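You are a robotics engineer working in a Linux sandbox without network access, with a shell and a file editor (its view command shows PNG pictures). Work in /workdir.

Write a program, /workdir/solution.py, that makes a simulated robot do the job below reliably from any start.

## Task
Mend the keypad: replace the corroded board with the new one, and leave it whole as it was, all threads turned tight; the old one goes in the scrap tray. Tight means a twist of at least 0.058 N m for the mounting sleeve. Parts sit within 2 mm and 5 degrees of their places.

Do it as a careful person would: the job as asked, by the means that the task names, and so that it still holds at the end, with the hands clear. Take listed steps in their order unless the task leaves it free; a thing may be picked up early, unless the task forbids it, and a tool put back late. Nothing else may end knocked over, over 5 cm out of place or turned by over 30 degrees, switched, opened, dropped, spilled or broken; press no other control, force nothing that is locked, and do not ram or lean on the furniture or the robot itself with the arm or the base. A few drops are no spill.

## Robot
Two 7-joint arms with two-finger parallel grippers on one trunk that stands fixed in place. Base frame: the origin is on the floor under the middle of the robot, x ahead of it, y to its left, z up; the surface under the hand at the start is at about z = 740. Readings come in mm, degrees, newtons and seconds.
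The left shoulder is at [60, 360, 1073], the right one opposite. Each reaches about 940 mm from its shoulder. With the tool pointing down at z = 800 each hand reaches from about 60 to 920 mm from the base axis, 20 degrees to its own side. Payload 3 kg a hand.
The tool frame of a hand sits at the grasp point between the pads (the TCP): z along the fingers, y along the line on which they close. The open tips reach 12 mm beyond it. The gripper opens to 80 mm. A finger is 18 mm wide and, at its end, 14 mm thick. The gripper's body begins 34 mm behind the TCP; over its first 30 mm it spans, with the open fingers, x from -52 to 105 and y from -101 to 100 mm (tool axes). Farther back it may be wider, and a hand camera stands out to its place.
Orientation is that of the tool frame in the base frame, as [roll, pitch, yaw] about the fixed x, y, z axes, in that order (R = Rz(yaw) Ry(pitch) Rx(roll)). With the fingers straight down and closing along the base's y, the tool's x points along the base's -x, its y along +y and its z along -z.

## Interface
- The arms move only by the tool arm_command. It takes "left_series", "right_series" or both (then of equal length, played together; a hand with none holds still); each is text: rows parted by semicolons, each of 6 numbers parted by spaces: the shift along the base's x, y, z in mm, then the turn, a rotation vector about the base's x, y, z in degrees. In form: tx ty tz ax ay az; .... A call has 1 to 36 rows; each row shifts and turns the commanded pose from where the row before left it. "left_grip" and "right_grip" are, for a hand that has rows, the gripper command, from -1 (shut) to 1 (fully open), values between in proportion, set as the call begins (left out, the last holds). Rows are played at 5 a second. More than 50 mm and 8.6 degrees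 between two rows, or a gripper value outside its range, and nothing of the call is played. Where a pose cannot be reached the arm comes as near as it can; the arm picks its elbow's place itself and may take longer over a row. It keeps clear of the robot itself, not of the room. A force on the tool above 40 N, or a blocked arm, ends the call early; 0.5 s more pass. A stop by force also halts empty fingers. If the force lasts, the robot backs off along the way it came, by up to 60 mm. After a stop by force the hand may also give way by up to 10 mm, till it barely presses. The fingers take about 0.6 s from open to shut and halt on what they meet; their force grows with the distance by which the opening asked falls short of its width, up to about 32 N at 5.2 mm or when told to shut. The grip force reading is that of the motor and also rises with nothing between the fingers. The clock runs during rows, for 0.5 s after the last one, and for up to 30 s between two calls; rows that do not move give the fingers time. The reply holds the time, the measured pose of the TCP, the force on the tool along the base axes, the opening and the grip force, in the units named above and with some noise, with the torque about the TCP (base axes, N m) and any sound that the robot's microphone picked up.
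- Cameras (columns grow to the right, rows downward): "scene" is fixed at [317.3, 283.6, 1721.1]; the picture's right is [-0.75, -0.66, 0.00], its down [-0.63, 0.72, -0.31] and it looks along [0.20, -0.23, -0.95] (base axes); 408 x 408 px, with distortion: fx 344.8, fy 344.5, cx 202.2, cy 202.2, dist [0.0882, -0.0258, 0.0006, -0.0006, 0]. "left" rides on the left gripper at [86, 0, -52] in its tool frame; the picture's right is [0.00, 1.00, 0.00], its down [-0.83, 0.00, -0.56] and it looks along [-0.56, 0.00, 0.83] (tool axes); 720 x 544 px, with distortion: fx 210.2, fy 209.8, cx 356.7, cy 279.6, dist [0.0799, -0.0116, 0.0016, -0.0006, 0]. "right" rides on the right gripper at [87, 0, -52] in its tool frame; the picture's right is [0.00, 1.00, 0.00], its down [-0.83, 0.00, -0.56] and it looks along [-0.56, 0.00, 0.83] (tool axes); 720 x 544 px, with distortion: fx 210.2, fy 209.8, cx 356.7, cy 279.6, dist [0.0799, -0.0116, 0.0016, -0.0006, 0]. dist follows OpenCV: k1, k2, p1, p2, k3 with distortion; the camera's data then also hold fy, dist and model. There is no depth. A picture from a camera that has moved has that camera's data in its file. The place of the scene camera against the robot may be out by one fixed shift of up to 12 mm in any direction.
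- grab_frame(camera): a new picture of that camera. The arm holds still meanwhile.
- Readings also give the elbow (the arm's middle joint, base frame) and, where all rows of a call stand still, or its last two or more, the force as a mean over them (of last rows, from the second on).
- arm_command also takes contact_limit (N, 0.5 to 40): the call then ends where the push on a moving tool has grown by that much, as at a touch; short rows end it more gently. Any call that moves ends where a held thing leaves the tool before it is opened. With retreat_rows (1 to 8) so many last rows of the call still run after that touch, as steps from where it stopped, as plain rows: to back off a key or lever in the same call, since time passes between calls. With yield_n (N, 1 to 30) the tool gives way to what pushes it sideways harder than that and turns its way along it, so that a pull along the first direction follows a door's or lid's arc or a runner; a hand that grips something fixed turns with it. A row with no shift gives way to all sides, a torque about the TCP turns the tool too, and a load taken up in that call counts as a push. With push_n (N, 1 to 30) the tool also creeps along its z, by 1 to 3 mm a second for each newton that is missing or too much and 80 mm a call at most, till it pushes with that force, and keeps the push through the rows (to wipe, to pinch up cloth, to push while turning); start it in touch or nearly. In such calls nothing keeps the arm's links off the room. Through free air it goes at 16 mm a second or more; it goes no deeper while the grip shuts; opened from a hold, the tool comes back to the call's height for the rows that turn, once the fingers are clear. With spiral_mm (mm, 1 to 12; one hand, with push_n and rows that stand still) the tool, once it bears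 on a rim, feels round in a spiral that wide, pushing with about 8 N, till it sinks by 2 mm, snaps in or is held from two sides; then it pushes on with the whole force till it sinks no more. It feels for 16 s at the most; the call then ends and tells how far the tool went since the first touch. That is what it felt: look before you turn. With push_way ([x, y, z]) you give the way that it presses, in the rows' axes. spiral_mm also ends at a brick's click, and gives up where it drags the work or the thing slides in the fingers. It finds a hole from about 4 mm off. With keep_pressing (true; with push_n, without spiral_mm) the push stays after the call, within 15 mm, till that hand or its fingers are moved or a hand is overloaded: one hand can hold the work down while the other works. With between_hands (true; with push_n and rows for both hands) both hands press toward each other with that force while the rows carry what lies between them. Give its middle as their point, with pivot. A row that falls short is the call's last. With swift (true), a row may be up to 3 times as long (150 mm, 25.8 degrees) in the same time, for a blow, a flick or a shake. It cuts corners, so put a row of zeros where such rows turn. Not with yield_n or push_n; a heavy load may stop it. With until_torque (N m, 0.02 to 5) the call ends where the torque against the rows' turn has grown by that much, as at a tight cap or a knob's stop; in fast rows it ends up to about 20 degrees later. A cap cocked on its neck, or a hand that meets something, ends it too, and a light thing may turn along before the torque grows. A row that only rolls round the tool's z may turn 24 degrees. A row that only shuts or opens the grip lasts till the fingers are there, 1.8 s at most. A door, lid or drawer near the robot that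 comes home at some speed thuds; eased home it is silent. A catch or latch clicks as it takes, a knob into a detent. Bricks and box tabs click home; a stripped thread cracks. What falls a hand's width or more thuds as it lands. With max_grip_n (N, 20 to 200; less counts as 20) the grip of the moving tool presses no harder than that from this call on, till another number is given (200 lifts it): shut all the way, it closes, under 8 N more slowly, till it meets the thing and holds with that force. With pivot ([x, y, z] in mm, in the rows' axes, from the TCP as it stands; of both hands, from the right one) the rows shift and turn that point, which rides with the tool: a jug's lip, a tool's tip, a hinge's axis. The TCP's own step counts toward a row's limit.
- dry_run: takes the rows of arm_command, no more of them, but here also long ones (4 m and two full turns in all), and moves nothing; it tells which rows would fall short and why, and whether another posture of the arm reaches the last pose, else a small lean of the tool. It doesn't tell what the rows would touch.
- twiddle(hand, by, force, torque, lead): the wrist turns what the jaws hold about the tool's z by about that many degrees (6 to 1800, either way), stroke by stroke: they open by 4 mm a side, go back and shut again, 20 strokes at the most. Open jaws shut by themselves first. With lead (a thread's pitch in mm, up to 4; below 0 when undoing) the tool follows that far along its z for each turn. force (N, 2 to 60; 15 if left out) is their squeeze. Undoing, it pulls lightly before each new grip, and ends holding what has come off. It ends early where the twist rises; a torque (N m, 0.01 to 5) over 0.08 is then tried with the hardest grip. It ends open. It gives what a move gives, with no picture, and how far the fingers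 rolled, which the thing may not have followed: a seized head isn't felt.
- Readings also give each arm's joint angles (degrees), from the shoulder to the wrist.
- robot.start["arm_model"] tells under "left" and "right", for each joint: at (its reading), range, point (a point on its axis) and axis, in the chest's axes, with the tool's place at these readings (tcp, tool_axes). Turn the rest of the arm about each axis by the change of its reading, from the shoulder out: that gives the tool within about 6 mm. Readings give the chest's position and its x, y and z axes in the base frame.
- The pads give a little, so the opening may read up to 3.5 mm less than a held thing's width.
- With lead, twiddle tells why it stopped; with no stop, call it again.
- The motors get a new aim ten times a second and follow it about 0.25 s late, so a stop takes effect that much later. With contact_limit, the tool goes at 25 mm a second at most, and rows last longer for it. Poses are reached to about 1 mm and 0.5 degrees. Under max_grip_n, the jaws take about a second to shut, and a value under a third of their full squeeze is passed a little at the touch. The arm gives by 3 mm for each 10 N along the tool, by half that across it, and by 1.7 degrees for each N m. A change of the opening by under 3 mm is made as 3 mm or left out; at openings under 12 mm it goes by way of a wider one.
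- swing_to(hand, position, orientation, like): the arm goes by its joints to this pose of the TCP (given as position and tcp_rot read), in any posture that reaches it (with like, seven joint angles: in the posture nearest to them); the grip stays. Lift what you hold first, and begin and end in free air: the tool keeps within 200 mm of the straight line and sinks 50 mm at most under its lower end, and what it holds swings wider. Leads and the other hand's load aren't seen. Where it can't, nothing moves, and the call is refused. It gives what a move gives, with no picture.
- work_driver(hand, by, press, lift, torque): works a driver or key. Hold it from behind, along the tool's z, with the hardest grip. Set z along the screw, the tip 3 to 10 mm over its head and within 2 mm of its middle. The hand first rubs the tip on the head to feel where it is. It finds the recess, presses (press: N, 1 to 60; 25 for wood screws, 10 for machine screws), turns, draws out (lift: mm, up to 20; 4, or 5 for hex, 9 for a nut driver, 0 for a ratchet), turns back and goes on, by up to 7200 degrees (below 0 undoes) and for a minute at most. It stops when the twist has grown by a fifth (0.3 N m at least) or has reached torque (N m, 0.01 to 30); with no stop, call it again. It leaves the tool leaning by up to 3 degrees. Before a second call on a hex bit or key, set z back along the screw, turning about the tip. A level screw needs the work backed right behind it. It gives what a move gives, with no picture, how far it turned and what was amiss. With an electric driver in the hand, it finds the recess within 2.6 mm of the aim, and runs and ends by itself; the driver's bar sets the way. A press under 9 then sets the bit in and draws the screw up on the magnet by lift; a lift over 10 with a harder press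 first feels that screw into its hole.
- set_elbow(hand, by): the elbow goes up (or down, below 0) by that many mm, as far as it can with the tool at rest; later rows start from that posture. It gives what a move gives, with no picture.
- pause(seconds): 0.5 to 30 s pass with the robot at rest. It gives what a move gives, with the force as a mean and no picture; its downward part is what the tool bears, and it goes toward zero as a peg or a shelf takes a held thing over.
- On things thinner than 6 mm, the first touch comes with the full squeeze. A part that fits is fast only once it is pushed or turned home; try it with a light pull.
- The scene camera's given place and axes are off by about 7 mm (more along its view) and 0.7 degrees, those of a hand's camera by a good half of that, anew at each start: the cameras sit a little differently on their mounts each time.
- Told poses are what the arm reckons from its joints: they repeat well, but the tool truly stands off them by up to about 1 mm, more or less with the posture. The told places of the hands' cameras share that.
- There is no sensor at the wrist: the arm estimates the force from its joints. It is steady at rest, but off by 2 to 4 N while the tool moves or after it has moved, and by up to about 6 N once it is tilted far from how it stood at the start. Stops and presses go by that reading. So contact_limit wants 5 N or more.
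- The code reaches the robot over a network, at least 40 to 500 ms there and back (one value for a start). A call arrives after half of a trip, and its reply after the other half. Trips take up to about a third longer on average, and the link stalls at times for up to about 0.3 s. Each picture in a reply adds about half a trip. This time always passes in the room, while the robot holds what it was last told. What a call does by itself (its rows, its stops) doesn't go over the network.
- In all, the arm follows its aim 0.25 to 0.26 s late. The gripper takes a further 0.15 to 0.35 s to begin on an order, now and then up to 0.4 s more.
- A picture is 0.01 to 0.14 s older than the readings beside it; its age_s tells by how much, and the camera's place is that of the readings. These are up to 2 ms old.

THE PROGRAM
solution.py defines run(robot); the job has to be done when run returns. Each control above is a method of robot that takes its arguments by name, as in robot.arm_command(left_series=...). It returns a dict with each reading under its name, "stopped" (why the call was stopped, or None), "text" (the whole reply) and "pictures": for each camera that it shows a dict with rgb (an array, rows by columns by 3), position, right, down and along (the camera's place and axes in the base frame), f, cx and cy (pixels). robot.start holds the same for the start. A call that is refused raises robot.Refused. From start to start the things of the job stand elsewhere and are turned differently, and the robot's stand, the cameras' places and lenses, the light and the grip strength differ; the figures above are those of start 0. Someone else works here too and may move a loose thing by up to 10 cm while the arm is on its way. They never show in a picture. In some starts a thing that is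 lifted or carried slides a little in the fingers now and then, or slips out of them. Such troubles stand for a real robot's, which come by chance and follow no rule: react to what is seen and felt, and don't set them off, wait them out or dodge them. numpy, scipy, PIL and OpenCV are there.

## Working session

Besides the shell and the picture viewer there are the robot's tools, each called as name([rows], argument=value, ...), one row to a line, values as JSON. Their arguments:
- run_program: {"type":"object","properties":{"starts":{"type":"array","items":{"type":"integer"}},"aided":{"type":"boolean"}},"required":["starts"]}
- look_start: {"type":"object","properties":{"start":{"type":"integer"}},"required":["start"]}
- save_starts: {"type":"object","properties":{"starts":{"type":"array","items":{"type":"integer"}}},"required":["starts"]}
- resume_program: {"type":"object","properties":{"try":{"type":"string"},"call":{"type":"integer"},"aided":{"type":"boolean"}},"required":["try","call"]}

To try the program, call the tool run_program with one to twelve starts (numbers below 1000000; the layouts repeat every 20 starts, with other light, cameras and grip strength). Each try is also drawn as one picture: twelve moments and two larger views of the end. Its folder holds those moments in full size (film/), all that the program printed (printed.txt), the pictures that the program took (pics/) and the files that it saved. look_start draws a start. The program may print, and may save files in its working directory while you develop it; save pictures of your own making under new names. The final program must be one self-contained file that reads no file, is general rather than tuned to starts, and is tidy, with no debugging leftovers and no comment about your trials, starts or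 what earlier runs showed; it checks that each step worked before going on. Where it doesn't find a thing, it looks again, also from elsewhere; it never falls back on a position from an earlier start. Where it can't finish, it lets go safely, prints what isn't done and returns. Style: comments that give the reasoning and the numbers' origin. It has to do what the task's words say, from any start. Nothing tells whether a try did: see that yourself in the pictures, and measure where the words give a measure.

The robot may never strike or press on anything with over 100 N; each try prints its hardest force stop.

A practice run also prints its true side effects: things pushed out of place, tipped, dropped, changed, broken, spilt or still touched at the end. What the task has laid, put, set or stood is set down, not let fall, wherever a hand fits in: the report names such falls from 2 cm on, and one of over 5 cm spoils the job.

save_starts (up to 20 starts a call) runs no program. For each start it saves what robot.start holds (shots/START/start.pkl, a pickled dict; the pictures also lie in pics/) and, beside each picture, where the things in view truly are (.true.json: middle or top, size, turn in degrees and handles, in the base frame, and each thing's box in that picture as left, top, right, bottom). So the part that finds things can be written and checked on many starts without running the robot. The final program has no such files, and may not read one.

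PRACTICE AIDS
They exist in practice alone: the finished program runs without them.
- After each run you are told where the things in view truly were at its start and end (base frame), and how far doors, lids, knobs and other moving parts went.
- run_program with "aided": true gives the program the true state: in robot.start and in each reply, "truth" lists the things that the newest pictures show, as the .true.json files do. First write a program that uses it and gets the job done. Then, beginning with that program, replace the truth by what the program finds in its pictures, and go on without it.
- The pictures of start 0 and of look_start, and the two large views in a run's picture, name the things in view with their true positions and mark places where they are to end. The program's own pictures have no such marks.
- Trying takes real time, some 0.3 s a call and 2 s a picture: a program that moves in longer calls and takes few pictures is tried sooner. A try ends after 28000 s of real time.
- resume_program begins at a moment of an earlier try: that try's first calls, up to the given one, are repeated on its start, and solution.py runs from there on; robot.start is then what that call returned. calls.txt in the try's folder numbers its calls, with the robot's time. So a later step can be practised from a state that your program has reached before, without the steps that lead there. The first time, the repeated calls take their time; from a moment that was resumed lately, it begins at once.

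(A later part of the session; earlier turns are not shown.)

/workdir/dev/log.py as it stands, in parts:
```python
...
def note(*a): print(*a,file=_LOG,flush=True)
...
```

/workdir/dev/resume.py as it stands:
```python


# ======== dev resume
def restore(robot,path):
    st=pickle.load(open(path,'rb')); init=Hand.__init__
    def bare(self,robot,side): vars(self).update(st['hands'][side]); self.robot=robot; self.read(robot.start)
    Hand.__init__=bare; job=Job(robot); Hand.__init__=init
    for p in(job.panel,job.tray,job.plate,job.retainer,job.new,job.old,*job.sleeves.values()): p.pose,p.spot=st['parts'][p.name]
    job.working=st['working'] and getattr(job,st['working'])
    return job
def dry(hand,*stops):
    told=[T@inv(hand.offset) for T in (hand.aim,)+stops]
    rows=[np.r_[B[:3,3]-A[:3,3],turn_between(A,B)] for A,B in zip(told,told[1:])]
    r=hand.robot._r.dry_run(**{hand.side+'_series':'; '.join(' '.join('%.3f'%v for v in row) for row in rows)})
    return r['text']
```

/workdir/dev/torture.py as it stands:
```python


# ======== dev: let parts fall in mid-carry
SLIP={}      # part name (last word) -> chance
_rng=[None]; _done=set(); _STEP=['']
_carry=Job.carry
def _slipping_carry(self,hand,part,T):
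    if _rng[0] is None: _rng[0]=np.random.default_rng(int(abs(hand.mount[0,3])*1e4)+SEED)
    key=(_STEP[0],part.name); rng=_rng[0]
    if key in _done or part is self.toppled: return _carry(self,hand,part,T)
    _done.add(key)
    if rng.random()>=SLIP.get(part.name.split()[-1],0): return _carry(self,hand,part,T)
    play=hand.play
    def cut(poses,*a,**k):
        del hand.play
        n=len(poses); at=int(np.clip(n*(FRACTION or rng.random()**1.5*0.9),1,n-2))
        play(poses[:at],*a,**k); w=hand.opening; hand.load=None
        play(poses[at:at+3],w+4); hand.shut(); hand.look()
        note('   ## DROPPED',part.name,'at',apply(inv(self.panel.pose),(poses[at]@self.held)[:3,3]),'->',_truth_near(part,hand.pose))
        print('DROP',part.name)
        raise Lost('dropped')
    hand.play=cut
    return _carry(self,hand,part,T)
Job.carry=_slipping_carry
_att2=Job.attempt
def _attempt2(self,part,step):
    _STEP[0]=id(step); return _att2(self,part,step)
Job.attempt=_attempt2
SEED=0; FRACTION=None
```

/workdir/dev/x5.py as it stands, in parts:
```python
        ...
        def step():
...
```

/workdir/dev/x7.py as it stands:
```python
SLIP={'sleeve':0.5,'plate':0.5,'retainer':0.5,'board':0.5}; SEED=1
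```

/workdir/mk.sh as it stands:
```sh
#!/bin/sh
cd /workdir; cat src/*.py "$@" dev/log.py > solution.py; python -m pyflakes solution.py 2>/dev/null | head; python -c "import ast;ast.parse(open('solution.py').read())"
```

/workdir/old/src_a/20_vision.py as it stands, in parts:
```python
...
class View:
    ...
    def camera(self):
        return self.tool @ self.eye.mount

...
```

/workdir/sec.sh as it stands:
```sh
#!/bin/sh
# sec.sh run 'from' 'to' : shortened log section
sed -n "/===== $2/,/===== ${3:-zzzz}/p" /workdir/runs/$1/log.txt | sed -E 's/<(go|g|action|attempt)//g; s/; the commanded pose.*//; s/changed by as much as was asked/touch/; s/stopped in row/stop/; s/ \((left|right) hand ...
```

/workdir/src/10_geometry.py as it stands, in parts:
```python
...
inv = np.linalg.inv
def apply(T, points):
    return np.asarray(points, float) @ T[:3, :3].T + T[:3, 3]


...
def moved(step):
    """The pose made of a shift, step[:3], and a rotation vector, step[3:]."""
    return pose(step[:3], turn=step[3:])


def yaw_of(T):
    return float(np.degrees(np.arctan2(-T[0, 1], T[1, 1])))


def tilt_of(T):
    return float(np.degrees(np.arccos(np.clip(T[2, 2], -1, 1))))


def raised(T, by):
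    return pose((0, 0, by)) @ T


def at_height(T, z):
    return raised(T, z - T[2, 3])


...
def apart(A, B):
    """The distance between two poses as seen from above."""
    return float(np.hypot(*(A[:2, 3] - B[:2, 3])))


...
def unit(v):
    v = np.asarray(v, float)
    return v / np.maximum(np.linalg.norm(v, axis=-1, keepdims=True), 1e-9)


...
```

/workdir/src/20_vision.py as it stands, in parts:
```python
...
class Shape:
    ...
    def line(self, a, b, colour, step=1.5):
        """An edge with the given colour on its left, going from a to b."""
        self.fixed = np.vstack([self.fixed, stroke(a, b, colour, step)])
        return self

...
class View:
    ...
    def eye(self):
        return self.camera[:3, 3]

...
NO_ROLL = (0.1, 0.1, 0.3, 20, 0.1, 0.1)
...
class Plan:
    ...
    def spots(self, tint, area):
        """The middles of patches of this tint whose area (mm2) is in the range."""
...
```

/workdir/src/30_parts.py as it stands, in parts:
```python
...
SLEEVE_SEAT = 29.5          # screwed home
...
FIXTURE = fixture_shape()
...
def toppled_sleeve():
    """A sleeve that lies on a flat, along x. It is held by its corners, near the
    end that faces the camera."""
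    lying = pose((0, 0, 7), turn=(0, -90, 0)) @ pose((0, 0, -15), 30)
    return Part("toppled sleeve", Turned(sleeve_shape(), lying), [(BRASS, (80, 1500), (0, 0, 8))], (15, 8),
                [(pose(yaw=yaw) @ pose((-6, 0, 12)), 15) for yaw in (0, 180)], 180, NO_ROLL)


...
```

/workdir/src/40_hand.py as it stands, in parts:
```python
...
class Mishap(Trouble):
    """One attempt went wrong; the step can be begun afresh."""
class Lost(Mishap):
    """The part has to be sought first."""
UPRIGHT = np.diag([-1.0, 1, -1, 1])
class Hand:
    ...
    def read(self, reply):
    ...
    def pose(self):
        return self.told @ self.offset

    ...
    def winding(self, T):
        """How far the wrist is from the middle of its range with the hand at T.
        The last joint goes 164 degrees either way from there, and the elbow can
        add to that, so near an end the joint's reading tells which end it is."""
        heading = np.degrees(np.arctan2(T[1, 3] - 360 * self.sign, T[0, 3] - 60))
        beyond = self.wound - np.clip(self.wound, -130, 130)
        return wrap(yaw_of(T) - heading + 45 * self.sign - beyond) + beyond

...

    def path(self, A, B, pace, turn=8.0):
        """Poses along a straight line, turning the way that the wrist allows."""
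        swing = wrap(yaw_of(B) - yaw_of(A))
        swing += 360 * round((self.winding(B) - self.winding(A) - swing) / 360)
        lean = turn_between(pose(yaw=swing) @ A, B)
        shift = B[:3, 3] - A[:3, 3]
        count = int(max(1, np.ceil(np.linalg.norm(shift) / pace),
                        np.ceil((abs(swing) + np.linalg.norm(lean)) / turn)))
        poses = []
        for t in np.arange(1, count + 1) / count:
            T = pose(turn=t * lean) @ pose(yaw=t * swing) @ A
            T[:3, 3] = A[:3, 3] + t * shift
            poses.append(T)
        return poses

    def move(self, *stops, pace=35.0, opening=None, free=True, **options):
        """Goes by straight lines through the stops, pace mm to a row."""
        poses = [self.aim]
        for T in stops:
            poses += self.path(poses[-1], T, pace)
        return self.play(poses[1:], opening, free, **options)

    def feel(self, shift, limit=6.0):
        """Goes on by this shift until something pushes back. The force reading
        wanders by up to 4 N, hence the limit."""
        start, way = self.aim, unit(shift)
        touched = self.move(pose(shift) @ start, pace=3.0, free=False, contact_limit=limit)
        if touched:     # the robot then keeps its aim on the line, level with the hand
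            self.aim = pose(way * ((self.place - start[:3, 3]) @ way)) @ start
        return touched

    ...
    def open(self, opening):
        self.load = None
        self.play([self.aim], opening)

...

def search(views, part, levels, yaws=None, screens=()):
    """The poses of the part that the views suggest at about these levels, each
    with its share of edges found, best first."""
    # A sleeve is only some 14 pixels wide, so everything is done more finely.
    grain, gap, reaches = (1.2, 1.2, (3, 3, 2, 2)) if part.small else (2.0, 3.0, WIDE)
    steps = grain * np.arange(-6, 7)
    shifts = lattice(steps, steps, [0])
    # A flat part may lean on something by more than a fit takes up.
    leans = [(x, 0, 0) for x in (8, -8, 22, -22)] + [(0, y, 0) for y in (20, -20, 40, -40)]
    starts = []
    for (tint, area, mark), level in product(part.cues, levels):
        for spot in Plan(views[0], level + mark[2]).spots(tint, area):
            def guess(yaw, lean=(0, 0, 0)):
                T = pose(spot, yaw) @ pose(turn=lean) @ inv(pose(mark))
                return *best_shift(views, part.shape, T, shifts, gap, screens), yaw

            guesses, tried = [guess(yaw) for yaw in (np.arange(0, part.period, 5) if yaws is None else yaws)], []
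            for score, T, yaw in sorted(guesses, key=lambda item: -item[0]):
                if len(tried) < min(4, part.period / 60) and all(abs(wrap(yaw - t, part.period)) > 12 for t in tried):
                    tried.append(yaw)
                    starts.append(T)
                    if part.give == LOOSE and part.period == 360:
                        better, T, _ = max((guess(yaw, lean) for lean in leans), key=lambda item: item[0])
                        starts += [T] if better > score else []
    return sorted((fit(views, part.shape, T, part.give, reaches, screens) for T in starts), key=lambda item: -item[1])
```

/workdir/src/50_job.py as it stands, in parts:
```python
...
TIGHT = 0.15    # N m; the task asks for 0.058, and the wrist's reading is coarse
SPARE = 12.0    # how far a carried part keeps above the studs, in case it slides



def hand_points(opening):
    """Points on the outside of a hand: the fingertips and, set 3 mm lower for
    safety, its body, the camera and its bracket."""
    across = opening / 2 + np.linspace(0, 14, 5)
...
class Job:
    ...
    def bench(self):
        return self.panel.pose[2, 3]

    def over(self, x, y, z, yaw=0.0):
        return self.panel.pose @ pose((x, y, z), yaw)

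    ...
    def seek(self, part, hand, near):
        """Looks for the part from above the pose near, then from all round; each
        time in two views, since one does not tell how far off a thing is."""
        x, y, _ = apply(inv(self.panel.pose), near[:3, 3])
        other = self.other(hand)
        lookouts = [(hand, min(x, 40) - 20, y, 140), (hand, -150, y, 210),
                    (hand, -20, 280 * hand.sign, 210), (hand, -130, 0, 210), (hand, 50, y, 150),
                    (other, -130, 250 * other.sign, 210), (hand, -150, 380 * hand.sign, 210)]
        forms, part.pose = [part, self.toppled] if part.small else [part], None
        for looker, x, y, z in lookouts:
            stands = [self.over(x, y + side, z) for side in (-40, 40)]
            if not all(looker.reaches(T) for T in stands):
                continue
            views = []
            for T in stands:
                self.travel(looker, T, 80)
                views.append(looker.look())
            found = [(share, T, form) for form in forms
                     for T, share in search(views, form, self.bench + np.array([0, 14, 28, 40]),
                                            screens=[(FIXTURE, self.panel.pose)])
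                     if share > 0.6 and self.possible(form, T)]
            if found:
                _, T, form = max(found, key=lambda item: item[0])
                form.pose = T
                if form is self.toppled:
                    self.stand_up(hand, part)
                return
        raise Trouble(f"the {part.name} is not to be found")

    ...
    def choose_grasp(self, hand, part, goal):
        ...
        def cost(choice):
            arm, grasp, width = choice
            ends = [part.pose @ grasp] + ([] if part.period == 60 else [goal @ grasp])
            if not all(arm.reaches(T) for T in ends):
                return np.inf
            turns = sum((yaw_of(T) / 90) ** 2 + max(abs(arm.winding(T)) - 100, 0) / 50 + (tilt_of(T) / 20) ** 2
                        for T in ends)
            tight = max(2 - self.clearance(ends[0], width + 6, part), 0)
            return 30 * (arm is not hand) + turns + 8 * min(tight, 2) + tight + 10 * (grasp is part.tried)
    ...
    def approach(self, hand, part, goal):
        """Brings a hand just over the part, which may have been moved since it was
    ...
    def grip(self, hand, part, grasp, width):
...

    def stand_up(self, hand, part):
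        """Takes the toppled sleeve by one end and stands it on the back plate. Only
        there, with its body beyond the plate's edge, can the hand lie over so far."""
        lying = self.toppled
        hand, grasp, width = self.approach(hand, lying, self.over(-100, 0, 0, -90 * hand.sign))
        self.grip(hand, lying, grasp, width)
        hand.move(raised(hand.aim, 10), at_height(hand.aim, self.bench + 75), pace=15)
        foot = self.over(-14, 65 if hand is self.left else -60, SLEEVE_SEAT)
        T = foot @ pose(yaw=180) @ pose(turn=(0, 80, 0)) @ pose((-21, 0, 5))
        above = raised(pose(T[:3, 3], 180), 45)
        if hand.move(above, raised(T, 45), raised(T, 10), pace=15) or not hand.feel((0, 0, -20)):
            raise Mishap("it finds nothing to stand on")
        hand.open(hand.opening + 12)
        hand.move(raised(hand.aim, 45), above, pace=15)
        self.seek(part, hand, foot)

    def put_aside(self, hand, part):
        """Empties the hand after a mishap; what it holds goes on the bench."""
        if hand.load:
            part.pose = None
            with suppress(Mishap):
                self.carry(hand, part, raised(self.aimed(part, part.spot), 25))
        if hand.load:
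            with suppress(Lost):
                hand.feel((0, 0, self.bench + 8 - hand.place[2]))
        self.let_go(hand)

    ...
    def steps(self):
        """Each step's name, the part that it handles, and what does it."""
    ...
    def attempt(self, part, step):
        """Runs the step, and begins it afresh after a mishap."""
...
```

View /workdir/runs/025_start5/film.png

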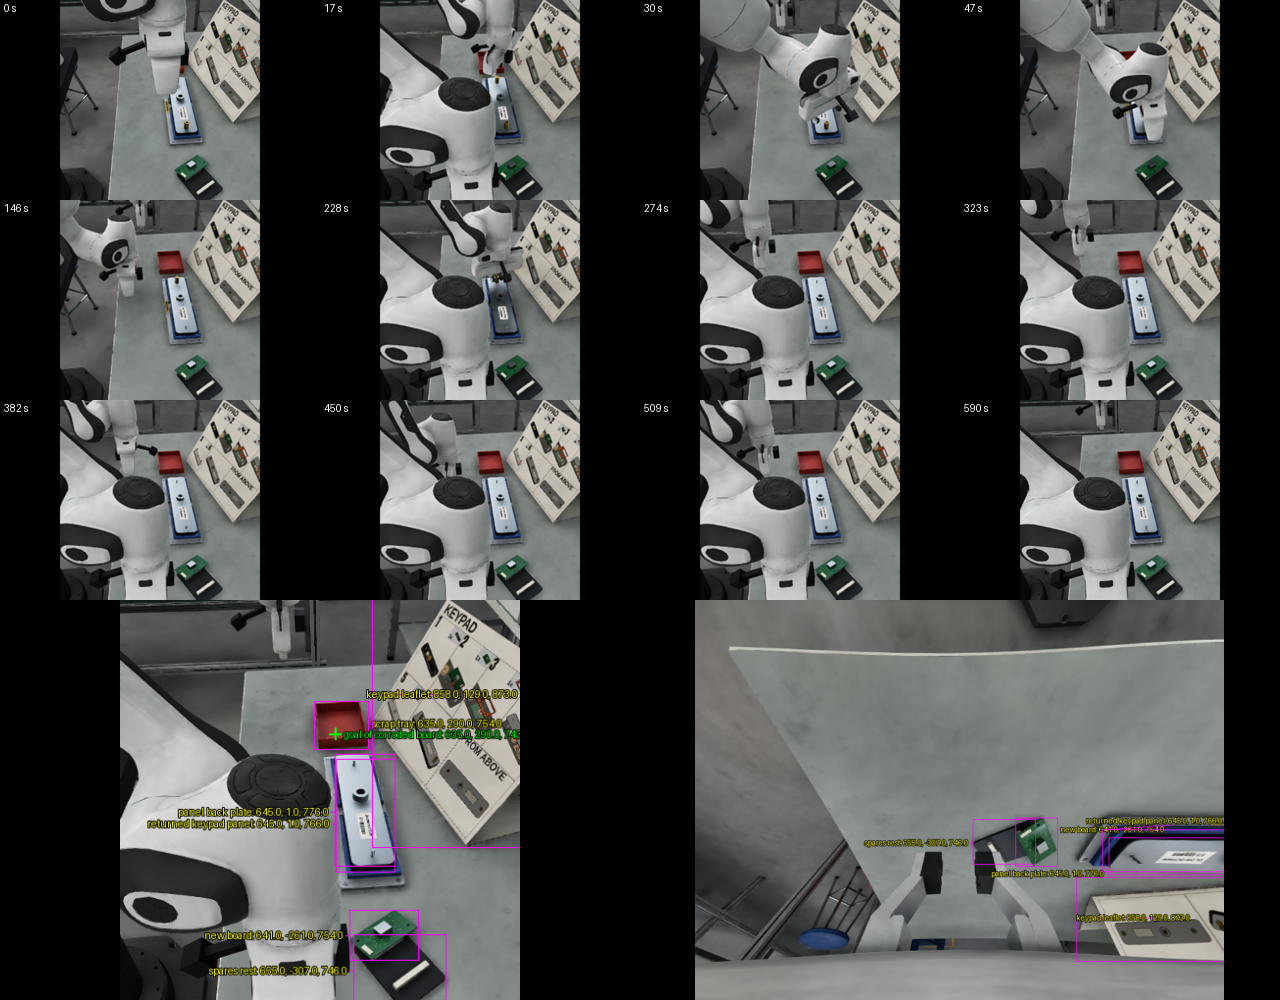

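```bash
cd /workdir && grep -n 'leant on' runs/025_start5/log.txt | head -3 | cut -c1-700; grep -l 'leant on' runs/*/log.txt; ls runs/025_start5/film
```

```text
109:89 t307 move<stand_up<seek<attempt l r28  [628.8, 61.6, 854.1] y176.5 w 14.6 g 40.9 F [0.0, -2.7, -3.9] J [101, -65, -103] ['the left forearm leant on something, up to 52 N', 'hardest press of base, trunk or arm so far: 44 N', 'stopped in row 27 (left hand): the arm was blocked (forearm on something outside); the commanded pose is now t']
131:108 t352 move<stand_up<seek<attempt l r27  [623.6, 61.8, 850.5] y-178.6 w 14.6 g 40.8 F [-2.2, -2.6, -2.3] J [96, -59, -119] ['the left forearm leant on something, up to 47 N', 'hardest press of base, trunk or arm so far: 44 N', 'stopped in row 25 (left hand): the arm was blocked (forearm on something outside); the commanded pose is now t']
152:126 t397 move<stand_up<seek<attempt l r27  [628.3, 61.7, 839.1] y-179.9 w 14.6 g 40.9 F [-2.0, -2.6, -1.3] J [94, -56, -124] ['the left forearm leant on something, up to 179 N', 'hardest press of base, trunk or arm so far: 45 N', 'stopped in row 25 (left hand): the arm was blocked (forearm on something outside); the commanded pose is now t']
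runs/025_start5/log.txt
00_0s.png
01_17s.png
02_30s.png
03_47s.png
04_146s.png
05_228s.png
06_274s.png
07_323s.png
08_382s.png
09_450s.png
10_509s.png
11_590s.png
```

```bash
cd /workdir && python - <<'E'
p='src/10_geometry.py'; s=open(p).read()
s=s.replace('''def raised(T, by):''','''def lean_of(T):
    """The rotation vector that tips the vertical onto the pose's z."""
    return tilt_of(T) * unit(np.cross((0, 0, 1), T[:3, 2]))


def raised(T, by):''')
open(p,'w').write(s)

p='src/40_hand.py'; s=open(p).read()
a=s.index("    def path(self"); b=s.index("    def move(self")
s=s[:a]+'''    def path(self, A, B, pace, turn=8.0):
        """Poses along a straight line. The hand tips evenly, and rolls about its own
        axis the way that the wrist allows."""
        start, end = (np.r_[T[:3, 3], lean_of(T), yaw_of(pose(turn=-lean_of(T)) @ T)] for T in (A, B))
        change = end - start
        change[6] += 360 * round((self.winding(B) - self.winding(A) - change[6]) / 360)
        count = int(max(1, np.ceil(np.linalg.norm(change[:3]) / pace),
                        np.ceil((abs(change[6]) + np.linalg.norm(change[3:6])) / turn)))
        return [moved(step[:6]) @ pose(yaw=step[6]) for step in np.linspace(start, start + change, count + 1)[1:]]

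'''+s[b:]
s=s.replace('''def search(views, part, levels, yaws=None, screens=()):
    """The poses of the part that the views suggest at about these levels, each
    with its share of edges found, best first."""''','''def search(views, part, levels, yaws=None, screens=(), radius=np.inf):
    """The poses of the part that the views suggest at about these levels, within
    the radius of the hand, each with its share of edges found, best first."""''')
s=s.replace('''spots(tint, area):
            def guess''','''spots(tint, area):
            if apart(pose(spot), views[0].hand) > radius:
                continue

            def guess''')
open(p,'w').write(s)

p='src/30_parts.py'; s=open(p).read()
s=s.replace('''    """A sleeve that lies on a flat, along x. It is held by its corners, near the
    end that faces the camera."""''','''    """A sleeve that lies on a flat, along x. It is held by its corners, near the end
    that faces the camera, by a hand that leans back as far as the camera allows."""''')
s=s.replace("[(pose(yaw=yaw) @ pose((-6, 0, 12)), 15) for yaw in (0, 180)], 180, NO_ROLL)",
            "[(pose(yaw=yaw) @ pose((-7, 0, 13.5), turn=(0, -10, 0)), 15) for yaw in (0, 180)], 180, NO_ROLL)")
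open(p,'w').write(s)

p='src/50_job.py'; s=open(p).read()
s=s.replace("([] if part.period == 60 else [goal @ grasp])","([] if part.small else [goal @ grasp])")
s=s.replace("screens=[(FIXTURE, self.panel.pose)])\n                     if share","screens=[(FIXTURE, self.panel.pose)], radius=300)\n                     if share")
a=s.index("    def stand_up(self"); b=s.index("    def put_aside(self")
s=s[:a]+'''    def stand_up(self, hand, part):
        """Takes the toppled sleeve by one end and stands it on the back plate, within
        10 degrees of upright. Only there, with its body beyond the plate's edge, can the
        hand lie over so far. It tips from yaw 0, rolling the camera to the top as it
        goes: from a wrist that is wound up the forearm would come down on the bench."""
        hand, grasp, width = self.approach(hand, self.toppled, None)
        self.grip(hand, self.toppled, grasp, width)
        foot = self.over(-14, 65 if hand is self.left else -60, SLEEVE_SEAT)
        T = foot @ pose(yaw=180) @ pose(turn=(0, 70, 0)) @ pose((-21, 0, 3))
        upright = raised(pose(T[:3, 3]), 55)
        if (hand.move(raised(hand.aim, 10), at_height(hand.aim, self.bench + 75), upright,
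                      raised(T, 55), raised(T, 10), pace=15) or not hand.feel((0, 0, -20))):
            raise Mishap("it finds nothing to stand on")
        hand.open(hand.opening + 12)
        hand.move(raised(hand.aim, 55), upright, pace=15)
        self.seek(part, hand, foot)

'''+s[b:]
open(p,'w').write(s)
E
ls runs/025_start5/state_* runs/025_start6/state_*; grep -n '=====' runs/025_start5/log.txt | head -5;  grep -n -B3 -A3 'DROPPED' runs/025_start6/log.txt | cut -c1-120; grep -n -B3 -A3 'DROPPED' runs/025_start5/log.txt | cut -c1-120
```

```text
runs/025_start5/state_0.pkl
runs/025_start5/state_24.pkl
runs/025_start5/state_50.pkl
runs/025_start6/state_0.pkl
runs/025_start6/state_111.pkl
runs/025_start6/state_120.pkl
runs/025_start6/state_24.pkl
runs/025_start6/state_47.pkl
runs/025_start6/state_75.pkl
runs/025_start6/state_97.pkl
1:===== find the panel 0
31:===== take off the right sleeve 24
63:===== take off the left sleeve 50
111-89 t285 cut<move<carry<_slipping_carry l r3 {'left_grip': -0.16} [556.5, 40.6, 810.2] y-0.1 w 33.4 g 0.1 F [1.7, 0.9
112-90 t286 shut<cut<move<carry l r1 {'max_grip_n': 200, 'left_grip': -1.0} [556.5, 40.5, 810.3] y-0.1 w 0.0 g 28.6 F [1
113-91 look 26 cut<move<carry<_slipping_carry l
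114:   ## DROPPED back plate at [-19.81  13.66  55.99] -> ([531.0, 12.0, 763.0], 0.0, 26)
115-92 t288 open<let_go<put_aside<attempt l r1 {'left_grip': -0.82} [556.5, 40.5, 810.3] y-0.1 w 8.0 g 0.0 F [1.6, 1.1, 
116-93 t289 move<let_go<put_aside<attempt l r2  [556.2, 40.8, 837.8] y-0.1 w 8.0 g 0.0 F [-0.5, 0.1, -1.4] J [49, -16, 2
117-94 t290 move<travel<seek<attempt l r2 {'left_grip': 1.0} [536.8, 0.6, 880.3] y0.0 w 80.2 g 0.0 F [1.0, 0.5, -0.7] J 
86-70 t269 cut<move<carry<_slipping_carry l r3 {'left_grip': -0.55} [457.1, 160.6, 805.1] y-0.1 w 17.8 g 0.1 F [0.6, 0.4
87-71 t270 shut<cut<move<carry l r1 {'max_grip_n': 200, 'left_grip': -1.0} [457.1, 160.5, 805.3] y0.0 w 0.0 g 32.1 F [0.
88-72 look 21 cut<move<carry<_slipping_carry l
89:   ## DROPPED left sleeve at [-164.95  154.43   44.06] -> ([451.0, 165.0, 747.0], -20.0, 90)
90-73 t272 open<let_go<put_aside<attempt l r1 {'left_grip': -0.82} [457.1, 160.5, 805.3] y0.0 w 8.0 g 0.1 F [0.6, 0.3, -
91-74 t273 move<let_go<put_aside<attempt l r2  [457.3, 159.9, 832.9] y0.0 w 8.0 g 0.0 F [-0.9, 0.9, -2.7] J [34, -7, 24]
92-75 t274 move<travel<seek<attempt l r2 {'left_grip': 1.0} [437.6, 119.9, 879.4] y0.1 w 80.0 g 0.1 F [-0.7, -0.6, -2.3]
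```

```bash
cd /workdir && cat > dev/x9.py <<'E'


def after_drop(robot,state,k,side,upto=None,spot=None):
    job=restore(robot,'/workdir/runs/'+state)
    for h in (job.left,job.right): h.aim=h.pose
    job.working=hand=getattr(job,side); steps=job.steps(); name,part,step=steps[k]; first=[1]
    if spot: part.spot=job.over(*spot,0)
    def go():
        if first: first.pop(); note('===== resumed'); raise Lost('dropped')
        step()
    job.attempt(part,go)
    for name,part,step in steps[k+1:upto or k+1]: job.attempt(part,step)
E
echo "def run(robot): after_drop(robot,'025_start5/state_50.pkl',2,'left',spot=(-187,160))" > dev/x10.py; ./mk.sh dev/trace.py dev/resume.py dev/x9.py dev/x10.py
```

```text
(no output)
```

resume_program(try="025_start5", call=72, aided=true)

```text
start 5: the program ran to its end; ended at 346 s after 41 calls; force stops 0; side effects: none; picture: runs/027_start5/film.png
truly, at the start (base frame, mm): new board middle [641.0, -261.0, 754.0], turned -149.0 degrees; panel back plate middle [645.0, 0.0, 776.0], turned -90.0 degrees; mounting sleeve middle [645.0, 112.0, 784.0], turned -90.0 degrees; mounting sleeve middle [645.0, -132.0, 784.0], turned -90.0 degrees; scrap tray top [635.0, 290.0, 743.0], turned -90.0 degrees; spares rest middle [655.0, -307.0, 746.0], turned -59.0 degrees; scrap tray middle [635.0, 290.0, 754.0], turned -90.0 degrees; returned keypad panel middle [645.0, 0.0, 766.0], turned -90.0 degrees; keypad leaflet middle [858.0, 129.0, 873.0], turned -76.0 degrees
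truly, at the end (base frame, mm): new board middle [641.0, -261.0, 754.0], turned -149.0 degrees; panel back plate middle [645.0, 1.0, 776.0], turned -90.0 degrees; mounting sleeve middle [458.0, 161.0, 755.0], turned 90.0 degrees; mounting sleeve middle [459.0, 90.0, 755.0], turned 90.0 degrees; scrap tray top [635.0, 290.0, 743.0], turned -90.0 degrees; scrap tray middle [635.0, 290.0, 754.0], turned -90.0 degrees; spares rest middle [655.0, -307.0, 746.0], turned -59.0 degrees; returned keypad panel middle [645.0, 1.0, 766.0], turned -90.0 degrees; keypad leaflet middle [858.0, 129.0, 873.0], turned -76.0 degrees
left sleeve: dropped
```

```bash
cd /workdir && W=250 ./sec.sh 027_start5 'resumed' | grep -E '##|stand_up' | grep -vE 'settle|look|travel|reserve' | head -24; echo "def run(robot): after_drop(robot,'025_start6/state_75.pkl',3,'left',spot=(-105,75))" > dev/x10.py; ./mk.sh dev/trace.py dev/resume.py dev/x9.py dev/x10.py
```

```text
   ## search left sleeve 16 in 2s [459.59  89.57 739.38] y60.66 t[ 0.9 -0.2] q0.99 | [454.75  94.6  749.33] y8.20 t[-3.8  3.7] q0.65 | [442.23 167.48 741.65] y22.45 t[3.  1.4] q0.48 T ([459.0,90.0,755.0],180.0,0)
   ## search toppled sleeve 48 in 6s [590.82  21.02 738.65] y92.40 t[ 0.  -1.3] q0.90 | [451.04 164.82 740.27] y160.46 t[-1.2  0.4] q0.87 | [586.55  21.86 749.85] y91.71 t[ 0.  -0.4] q0.75 T ([459.0,90.0,755.0],180.0,0)
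   ## recognise toppled sleeve exp [451.04 164.82 740.27] y160.46 t[-1.2  0.4] got [450.99 165.35 740.4 ] y160.36 t[-0.  0.] q0.97 T([451.0,165.0,747.0],-20.0,90)
11 t291 move<feelrip<stand_up l r5 {'contact_limit': 7} [443.4,168.7,754.5] y-19.3 w 21.6 g 0.0 F [-1.7,-1.5,-0.8] J [30,-4,11] 
12 t292 shutrip<stand_up<seek l r1 {'max_grip_n': 200,'grip': -1.0} [443.5,168.8,754.5] y-19.3 w 14.8 g 40.6 F [-1.7,-1.5,-0.8] J [30,-4,11] 
13 t300 move<stand_up<seek l r36  [635.8,65.2,845.6] y-89.9 w 14.8 g 40.7 F [-0.3,-1.3,-2.2] J [57,-35,-8] 
14 t304 move<stand_up<seek l r19  [635.9,64.0,801.0] y-179.2 w 14.8 g 41.0 F [0.1,-2.8,-0.3] J [99,-68,-80] 
15 t306 move<feel<stand_up<seek l r7 {'contact_limit': 6.0} [636.1,64.0,794.2] y-179.2 w 14.8 g 41.7 F [-0.2,-1.9,-0.9] J [98,-65,-88] ["stop 5: touch
16 t307 open<stand_up<seek l r1 {'grip': -0.33} [636.1,64.0,794.2] y-179.2 w 26.8 g 0.1 F [-0.1,-2.0,-1.2] J [98,-65,-88] 
17 t314 move<stand_up<seek l r36  [634.2,65.6,845.5] y0.2 w 26.8 g 0.1 F [-2.3,-2.1,-2.2] J [61,-37,7] 
   ## search left sleeve 13 in 2s [640.19  63.72 768.43] y47.74 t[ 1.4 -0.7] q0.89 | [642.72  63.12 756.54] y49.43 t[-3.1  0.1] q0.72 | [640.12  63.37 777.2 ] y29.45 t[-2.  -0.2] q0.59 T ([639.0,63.0,784.0],209.0,0)
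   ## search toppled sleeve 36 in 4s [596.66   1.51 739.99] y95.59 t[-0.2  1.7] q0.86 | [593.61   9.33 751.98] y110.22 t[ 3.  -8.1] q0.66 | [589.25  -4.63 756.46] y89.52 t[-0.2  5. ] q0.60 T ([639.0,63.0,784.0],209.0,0)
   ## recognise left sleeve exp [640.19  63.72 768.43] y47.74 t[ 1.4 -0.7] got [640.88  63.   768.55] y25.39 t[0. 0.] q0.85 T([639.0,63.0,784.0],209.0,0)
   ## recognise left sleeve exp [640.88  63.   768.55] y25.39 t[0. 0.] got [640.78  63.72 768.7 ] y26.64 t[0. 0.] q0.84 T([639.0,63.0,784.0],209.0,0)
   ## hold left sleeve was [  0.07   0.   -20.4 ] y-0.00 t[0. 0.] now [ -1.36   0.13 -19.02] y0.09 t[ 0.3 -0.1] true-est [ 0.2 -0.1 -0.4] yaw 0 tilt 0
   ## hold left sleeve was [ -1.36   0.13 -19.02] y0.09 t[ 0.3 -0.1] now [ -1.8    0.07 -18.67] y0.05 t[ 0.1 -0.1] true-est [ 1.1  0.6 -1. ] yaw -0 tilt 0
   ## recognise left sleeve exp [457.41 160.32 739.93] y0.09 t[0. 0.] got [458.92 160.32 740.11] y1.17 t[0. 0.] q0.84 T([458.0,161.0,755.0],180.0,0)
```

resume_program(try="025_start6", call=91, aided=true)

```text
start 6: the program ran to its end; ended at 339 s after 22 calls; force stops 0; side effects: none; picture: runs/028_start6/film.png
truly, at the start (base frame, mm): new board middle [648.0, -292.0, 755.0], turned -60.0 degrees; panel back plate middle [595.0, 0.0, 776.0], turned -90.0 degrees; mounting sleeve middle [595.0, 112.0, 784.0], turned -90.0 degrees; mounting sleeve middle [595.0, -132.0, 784.0], turned -90.0 degrees; scrap tray top [585.0, 290.0, 743.0], turned -90.0 degrees; scrap tray middle [585.0, 290.0, 754.0], turned -90.0 degrees; spares rest middle [694.0, -294.0, 746.0], turned -68.0 degrees; returned keypad panel middle [595.0, 0.0, 766.0], turned -90.0 degrees; keypad leaflet middle [817.0, 32.0, 873.0], turned -76.0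 degrees
truly, at the end (base frame, mm): new board middle [648.0, -292.0, 755.0], turned -60.0 degrees; panel back plate middle [490.0, 74.0, 748.0], turned -90.0 degrees; board retainer middle [595.0, -70.0, 762.0], turned -90.0 degrees; mounting sleeve middle [409.0, 159.0, 755.0], turned -90.0 degrees; mounting sleeve middle [408.0, 90.0, 755.0], turned 90.0 degrees; corroded board middle [596.0, -70.0, 761.0], turned -90.0 degrees; scrap tray top [585.0, 290.0, 743.0], turned -90.0 degrees; returned keypad panel middle [595.0, 0.0, 766.0], turned -90.0 degrees; scrap tray middle [585.0, 290.0, 754.0], turned -90.0 degrees; spares rest middle [694.0, -294.0, 746.0], turned -68.0 degrees; keypad leaflet middle [817.0, 32.0, 873.0], turned -76.0 degrees
back plate: dropped
```

```bash
cd /workdir && cat > dev/x8.py <<'E'


def fk(robot,side,q):
    m=robot.start['arm_model'][side]; T=np.eye(4); pts=[]
    for a,p,ax,v in zip(m['at'],m['point'],m['axis'],q):
        pts.append(apply(T,p)); T=T@pose(p)@pose(turn=np.array(ax)*(v-a))@pose(-np.array(p))
    return np.array(pts)+(0,0,1073)
def run(robot):
    job=Job(robot)
    for hand in (job.left,job.right):
        for x0,y0 in ((495,-100),(495,150),(645,150),(645,-100),(645,0)):
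            P=pose((x0,y0,740+40)); out=[]
            for side,pre in ((0,0),(35,0),(35,1),(35,-1)):
                foot=P@pose((-14,-60 if hand is job.left else 65,29.5)) if SWAP else P@pose((-14,65 if hand is job.left else -60,29.5))
                T=raised(foot@pose(yaw=180)@pose(turn=(0,70,0))@pose((-21,0,3)),55)
                up=pose(T[:3,3])
                if pre: hand.move(up@pose((-170,100*pre,0),150*pre*hand.sign if pre<0 else 100*hand.sign))
                hand.move(up)
                mid=pose(T[:3,3],turn=(side*hand.sign,-35,0))@pose(yaw=-90*hand.sign)
                st=hand.move(mid,T); q=hand.reply[hand.side+'_joint angles']
                w=fk(robot,hand.side,q)[5]
                out.append('%s%s w%d'%('STOP' if st else '',[round(q[k]) for k in (0,2,4,5,6)],w[2]-T[2,3]))
                hand.move(mid,up)
            print(hand.side[0],x0,y0,' | '.join(out).replace(', ',','))
        hand.move(pose((450,400*hand.sign,1000)))
SWAP=False
E
./mk.sh dev/x8.py
```

```text
(no output)
```

run_program(starts=[5], aided=true)

```text
start 5: the program ran to its end; ended at 817 s after 142 calls; force stops 0; side effects: none; picture: runs/029_start5/film.png
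truly, at the start (base frame, mm): new board middle [641.0, -261.0, 754.0], turned -149.0 degrees; panel back plate middle [645.0, 0.0, 776.0], turned -90.0 degrees; mounting sleeve middle [645.0, 112.0, 784.0], turned -90.0 degrees; mounting sleeve middle [645.0, -132.0, 784.0], turned -90.0 degrees; scrap tray top [635.0, 290.0, 743.0], turned -90.0 degrees; spares rest middle [655.0, -307.0, 746.0], turned -59.0 degrees; scrap tray middle [635.0, 290.0, 754.0], turned -90.0 degrees; returned keypad panel middle [645.0, 0.0, 766.0], turned -90.0 degrees; keypad leaflet middle [858.0, 129.0, 873.0], turned -76.0 degrees
truly, at the end (base frame, mm): new board middle [641.0, -261.0, 754.0], turned -149.0 degrees; panel back plate middle [645.0, 0.0, 776.0], turned -90.0 degrees; mounting sleeve middle [645.0, 112.0, 784.0], turned -90.0 degrees; mounting sleeve middle [645.0, -132.0, 784.0], turned -90.0 degrees; scrap tray top [635.0, 290.0, 743.0], turned -90.0 degrees; scrap tray middle [635.0, 290.0, 754.0], turned -90.0 degrees; spares rest middle [655.0, -307.0, 746.0], turned -59.0 degrees
l 495 -100 [54,1,-114,57,-26] w144 | [47,7,-115,58,-27] w144 | [105,-54,-104,34,-18] w150 | [105,-53,-105,34,-17] w150
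l 495 150 [44,-17,-149,55,-8] w153 | [43,-16,-149,55,-8] w152 | [63,-35,-148,54,-7] w153 | [61,-33,-149,54,-7] w153
l 645 150 [6,11,-157,46,-14] w150 | [6,11,-157,46,-14] w151 | [8,9,-156,46,-14] w150 | [9,8,-156,46,-14] w152
l 645 -100 [38,4,-123,48,-33] w139 | [20,22,-36,54,31] w205 | [23,17,-34,53,30] w204 | [24,17,-33,53,30] w204
l 645 0 [36,-4,-135,44,-22] w147 | [32,1,-135,46,-24] w146 | [100,-78,-16,-31,-73] w95 | [100,-76,-12,-30,-79] w87
r 495 -100 [30,5,-140,56,-13] w151 | [26,9,-140,56,-13] w151 | [64,-29,-139,53,-9] w152 | [-64,106,-140,32,17] w151
r 495 150 [-56,104,-51,2,-44] w129 | [-65,116,-86,21,-25] w145 | [-53,108,-6,-3,-81] w82 | [-53,108,-4,-3,-82] w80
r 645 150 [-78,112,27,-7,-118] w33 | [-78,110,4,-7,-97] w61 | [-78,110,5,-7,-98] w61 | [-78,110,6,-7,-98] w59
r 645 -100 [-72,106,146,26,-208] w41 | [-107,131,-150,33,8] w154 | [-98,122,-152,28,19] w148 | [-99,124,-152,29,18] w149
r 645 0 [-80,105,-11,-29,-80] w84 | [-78,96,-30,-32,-55] w119 | [-82,111,4,-29,-100] w58 | [-82,112,6,-29,-101] w56
```

```bash
cd /workdir && python - <<'E'
p='src/40_hand.py'; s=open(p).read()
s=s.replace('''    def feel(self, shift''','''    def swing(self, T, like):
        """Goes to T by the joints, into the posture nearest to the given one."""
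        told = T @ inv(self.offset) @ UPRIGHT
        angles = Rotation.from_matrix(told[:3, :3]).as_euler("xyz", degrees=True)
        self.read(self.robot.swing_to(hand=self.side, position=told[:3, 3].tolist(),
                                      orientation=angles.tolist(), like=like))
        self.aim = self.pose

    def feel(self, shift''')
open(p,'w').write(s)
E
cat > dev/x8.py <<'E'


def fk(robot,side,q):
    m=robot.start['arm_model'][side]; T=np.eye(4); pts=[]
    for a,p,ax,v in zip(m['at'],m['point'],m['axis'],q):
        pts.append(apply(T,p)); T=T@pose(p)@pose(turn=np.array(ax)*(v-a))@pose(-np.array(p))
    return np.array(pts+[apply(T,m['tcp'])])+(0,0,1073)
def run(robot):
    job=Job(robot)
    for hand in (job.left,job.right):
        Q=lambda:np.array(hand.reply[hand.side+'_joint angles'])
        for x0,y0 in ((495,-100),(495,150),(645,150),(645,-100)):
            P=pose((x0,y0,740+40))
            for pre in (0,1):
                foot=P@pose((-14,65 if hand is job.left else -60,29.5))
                T=foot@pose(yaw=180)@pose(turn=(0,70,0))@pose((-21,0,3))
                high=pose((-80,0,90))@T
                up=pose(high[:3,3])
                if pre: hand.move(up@pose((-100,100,0),100*hand.sign))
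                hand.move(up); q0=Q(); t0=hand.reply['time']
                try: hand.swing(high,[30,20,0,135,-135,45,-20])
                except robot.Refused as e: print('REFUSED',str(e)[:200]); continue
                q1=Q(); t1=hand.reply['time']; e=np.linalg.norm(hand.place-high[:3,3])
                arc=np.array([fk(robot,hand.side,q)[-1] for q in np.linspace(q0,q1,12)])-high[:3,3]
                st=hand.move(raised(T,55),T); q=Q()
                w=fk(robot,hand.side,q)[5]
                hand.move(raised(T,55),high)
                try: hand.swing(up,[30,10,0,130,0,50,20])
                except robot.Refused as e: print('REFUSED back',str(e)[:200])
                print(hand.side[0],x0,y0,q0[[0,2]].astype(int),'%.0fs e%.0f'%(t1-t0,e),arc.min(0).astype(int),arc.max(0).astype(int),st,q.astype(int),'w%d'%(w[2]-T[2,3]),Q().astype(int))
        hand.move(pose((450,400*hand.sign,1000)))
E
./mk.sh dev/x8.py
```

```text
(no output)
```

run_program(starts=[5], aided=true)

```text
start 5: the program ran to its end; ended at 296 s after 90 calls; force stops 0; side effects: none; picture: runs/030_start5/film.png
truly, at the start (base frame, mm): new board middle [641.0, -261.0, 754.0], turned -149.0 degrees; panel back plate middle [645.0, 0.0, 776.0], turned -90.0 degrees; mounting sleeve middle [645.0, 112.0, 784.0], turned -90.0 degrees; mounting sleeve middle [645.0, -132.0, 784.0], turned -90.0 degrees; scrap tray top [635.0, 290.0, 743.0], turned -90.0 degrees; spares rest middle [655.0, -307.0, 746.0], turned -59.0 degrees; scrap tray middle [635.0, 290.0, 754.0], turned -90.0 degrees; returned keypad panel middle [645.0, 0.0, 766.0], turned -90.0 degrees; keypad leaflet middle [858.0, 129.0, 873.0], turned -76.0 degrees
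truly, at the end (base frame, mm): new board middle [641.0, -261.0, 754.0], turned -149.0 degrees; panel back plate middle [645.0, 0.0, 776.0], turned -90.0 degrees; mounting sleeve middle [645.0, 112.0, 784.0], turned -90.0 degrees; mounting sleeve middle [645.0, -132.0, 784.0], turned -90.0 degrees; scrap tray top [635.0, 290.0, 743.0], turned -90.0 degrees; scrap tray middle [635.0, 290.0, 754.0], turned -90.0 degrees; spares rest middle [655.0, -307.0, 746.0], turned -59.0 degrees
l 495 -100 [28 20] 3s e1 [-20  -1 -30] [ 1 46  1] False [  34   31   19  129 -120   66  -24] w146 [ 50   8  -1 132   0  39  48]
l 495 -100 [48  0] 3s e0 [-21   0 -33] [ 1 52  0] False [  35   31   19  129 -120   66  -24] w145 [ 49   8   0 131   0  39  48]
l 495 150 [ 38 -16] 4s e1 [-13   0  -9] [ 3 40  2] False [  -6   18   31  157 -153   69  -12] w151 [  2 -14  22 159   9  34  15]
l 495 150 [-54  80] 6s e0 [-54  -1   0] [ 33 142 113] False [  -7   18   31  158 -153   69  -12] w150 [  1 -15  23 159  10  34  15]
l 645 150 [-4 20] 4s e0 [-12   0 -14] [ 6 55  0] False [  13   27    4  132 -158   51   -9] w152 [ 18   7  -2 133   0  39  15]
l 645 150 [21 -5] 4s e0 [-13   0 -13] [ 6 57  0] False [  13   27    4  131 -158   51   -9] w152 [ 19   7  -3 133   0  38  15]
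l 645 -100 [36  2] 4s e0 [ -5   0 -21] [ 8 48  0] False [  30   41   11  108 -127   53  -30] w140 [ 40  24  -1 107   1  47  37]
l 645 -100 [23 15] 3s e0 [ -3   0 -19] [ 8 43  0] False [  30   41   12  108 -127   53  -31] w141 [ 41  24  -3 107   1  47  37]
r 495 -100 [17 13] 4s e0 [-25 -52 -23] [1 0 0] False [  13   19   20  153 -143   66  -11] w151 [ 20 -10   9 155   3  34  27]
r 495 -100 [18 12] 4s e0 [-25 -51 -23] [1 0 0] False [  14   19   19  152 -142   65  -11] w152 [ 21 -10   9 155   2  34  28]
r 495 150 [33 19] 3s e1 [-16 -44 -31] [2 0 0] False [  38   36   20  120 -116   67  -28] w143 [ 60  15  -8 122   3  42  50]
r 495 150 [61 -8] 3s e0 [-19 -55 -39] [2 0 0] False [  39   36   20  120 -116   67  -28] w143 [ 60  15  -8 122   3  42  50]
r 645 150 [50 -9] 4s e0 [ -3 -57 -29] [10  0  0] False [  32   46   14  100 -123   55  -36] w137 [43 30 -1 98  0 51 42]
r 645 150 [43 -1] 4s e0 [ -3 -52 -26] [11  0  0] False [  32   46   14  100 -123   55  -36] w137 [43 30 -1 98  1 51 41]
r 645 -100 [29 -7] 4s e0 [-11 -54 -14] [6 0 1] False [  26   29   -2  128 -149   49  -10] w152 [ 27  10  -5 130   1  39  21]
r 645 -100 [-4 26] 4s e1 [ -8 -49 -17] [6 0 0] False [  26   29   -2  127 -149   49  -10] w151 [ 28  10  -6 130   1  39  20]
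```

```bash
cd /workdir && python - <<'E'
p='src/50_job.py'; s=open(p).read()
a=s.index("    def stand_up(self"); b=s.index("    def put_aside(self")
s=s[:a]+'''    def stand_up(self, hand, part):
        """Takes the toppled sleeve by one end and stands it on the back plate, within
        10 degrees of upright. Only there, with its body beyond the plate's edge and its
        camera on top, can the hand lie over so far."""
        hand, grasp, width = self.approach(hand, self.toppled, None)
        self.grip(hand, self.toppled, grasp, width)
        foot = self.over(-14, 65 if hand is self.left else -60, SLEEVE_SEAT)
        T = foot @ pose(yaw=180) @ pose(turn=(0, 70, 0)) @ pose((-21, 0, 3))
        high = pose((-80, 0, 115)) @ T      # a swing may sink by 50 mm
        hand.move(raised(hand.aim, 10), at_height(hand.aim, self.bench + 75), pose(high[:3, 3]), pace=15)
        hand.swing(high, WRIST_ABOVE)
        try:
            if hand.move(raised(T, 45), raised(T, 10), pace=15) or not hand.feel((0, 0, -20)):
                raise Mishap("it finds nothing to stand on")
            hand.open(hand.opening + 12)
        finally:
            with suppress(Lost):
                hand.move(raised(T, 45), high, pace=15)
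            hand.swing(pose(high[:3, 3]), WRIST_PLAIN)
        self.seek(part, hand, foot)

'''+s[b:]
s=s.replace('''in case it slides



def''','''in case it slides
# Postures, as joint angles. Left to itself, the arm may follow a hand that lies
# over with its wrist underneath, where the forearm would come down on the bench.
WRIST_PLAIN, WRIST_ABOVE = [30, 10, 0, 130, 0, 50, 20], [30, 20, 0, 135, -135, 45, -20]


def''')
open(p,'w').write(s)
E
echo "SLIP={'sleeve':0.6,'plate':0.6,'retainer':0.6,'board':0.6}; SEED=2" > dev/x7.py; ./mk.sh dev/trace.py dev/torture.py dev/x7.py; cp -r src old/src_031; sed -i 's/rng.random()\*\*1.5\*0.9/rng.random()**2*0.9/' dev/torture.py; ./mk.sh dev/trace.py dev/torture.py dev/x7.py
```

```text
(no output)
```

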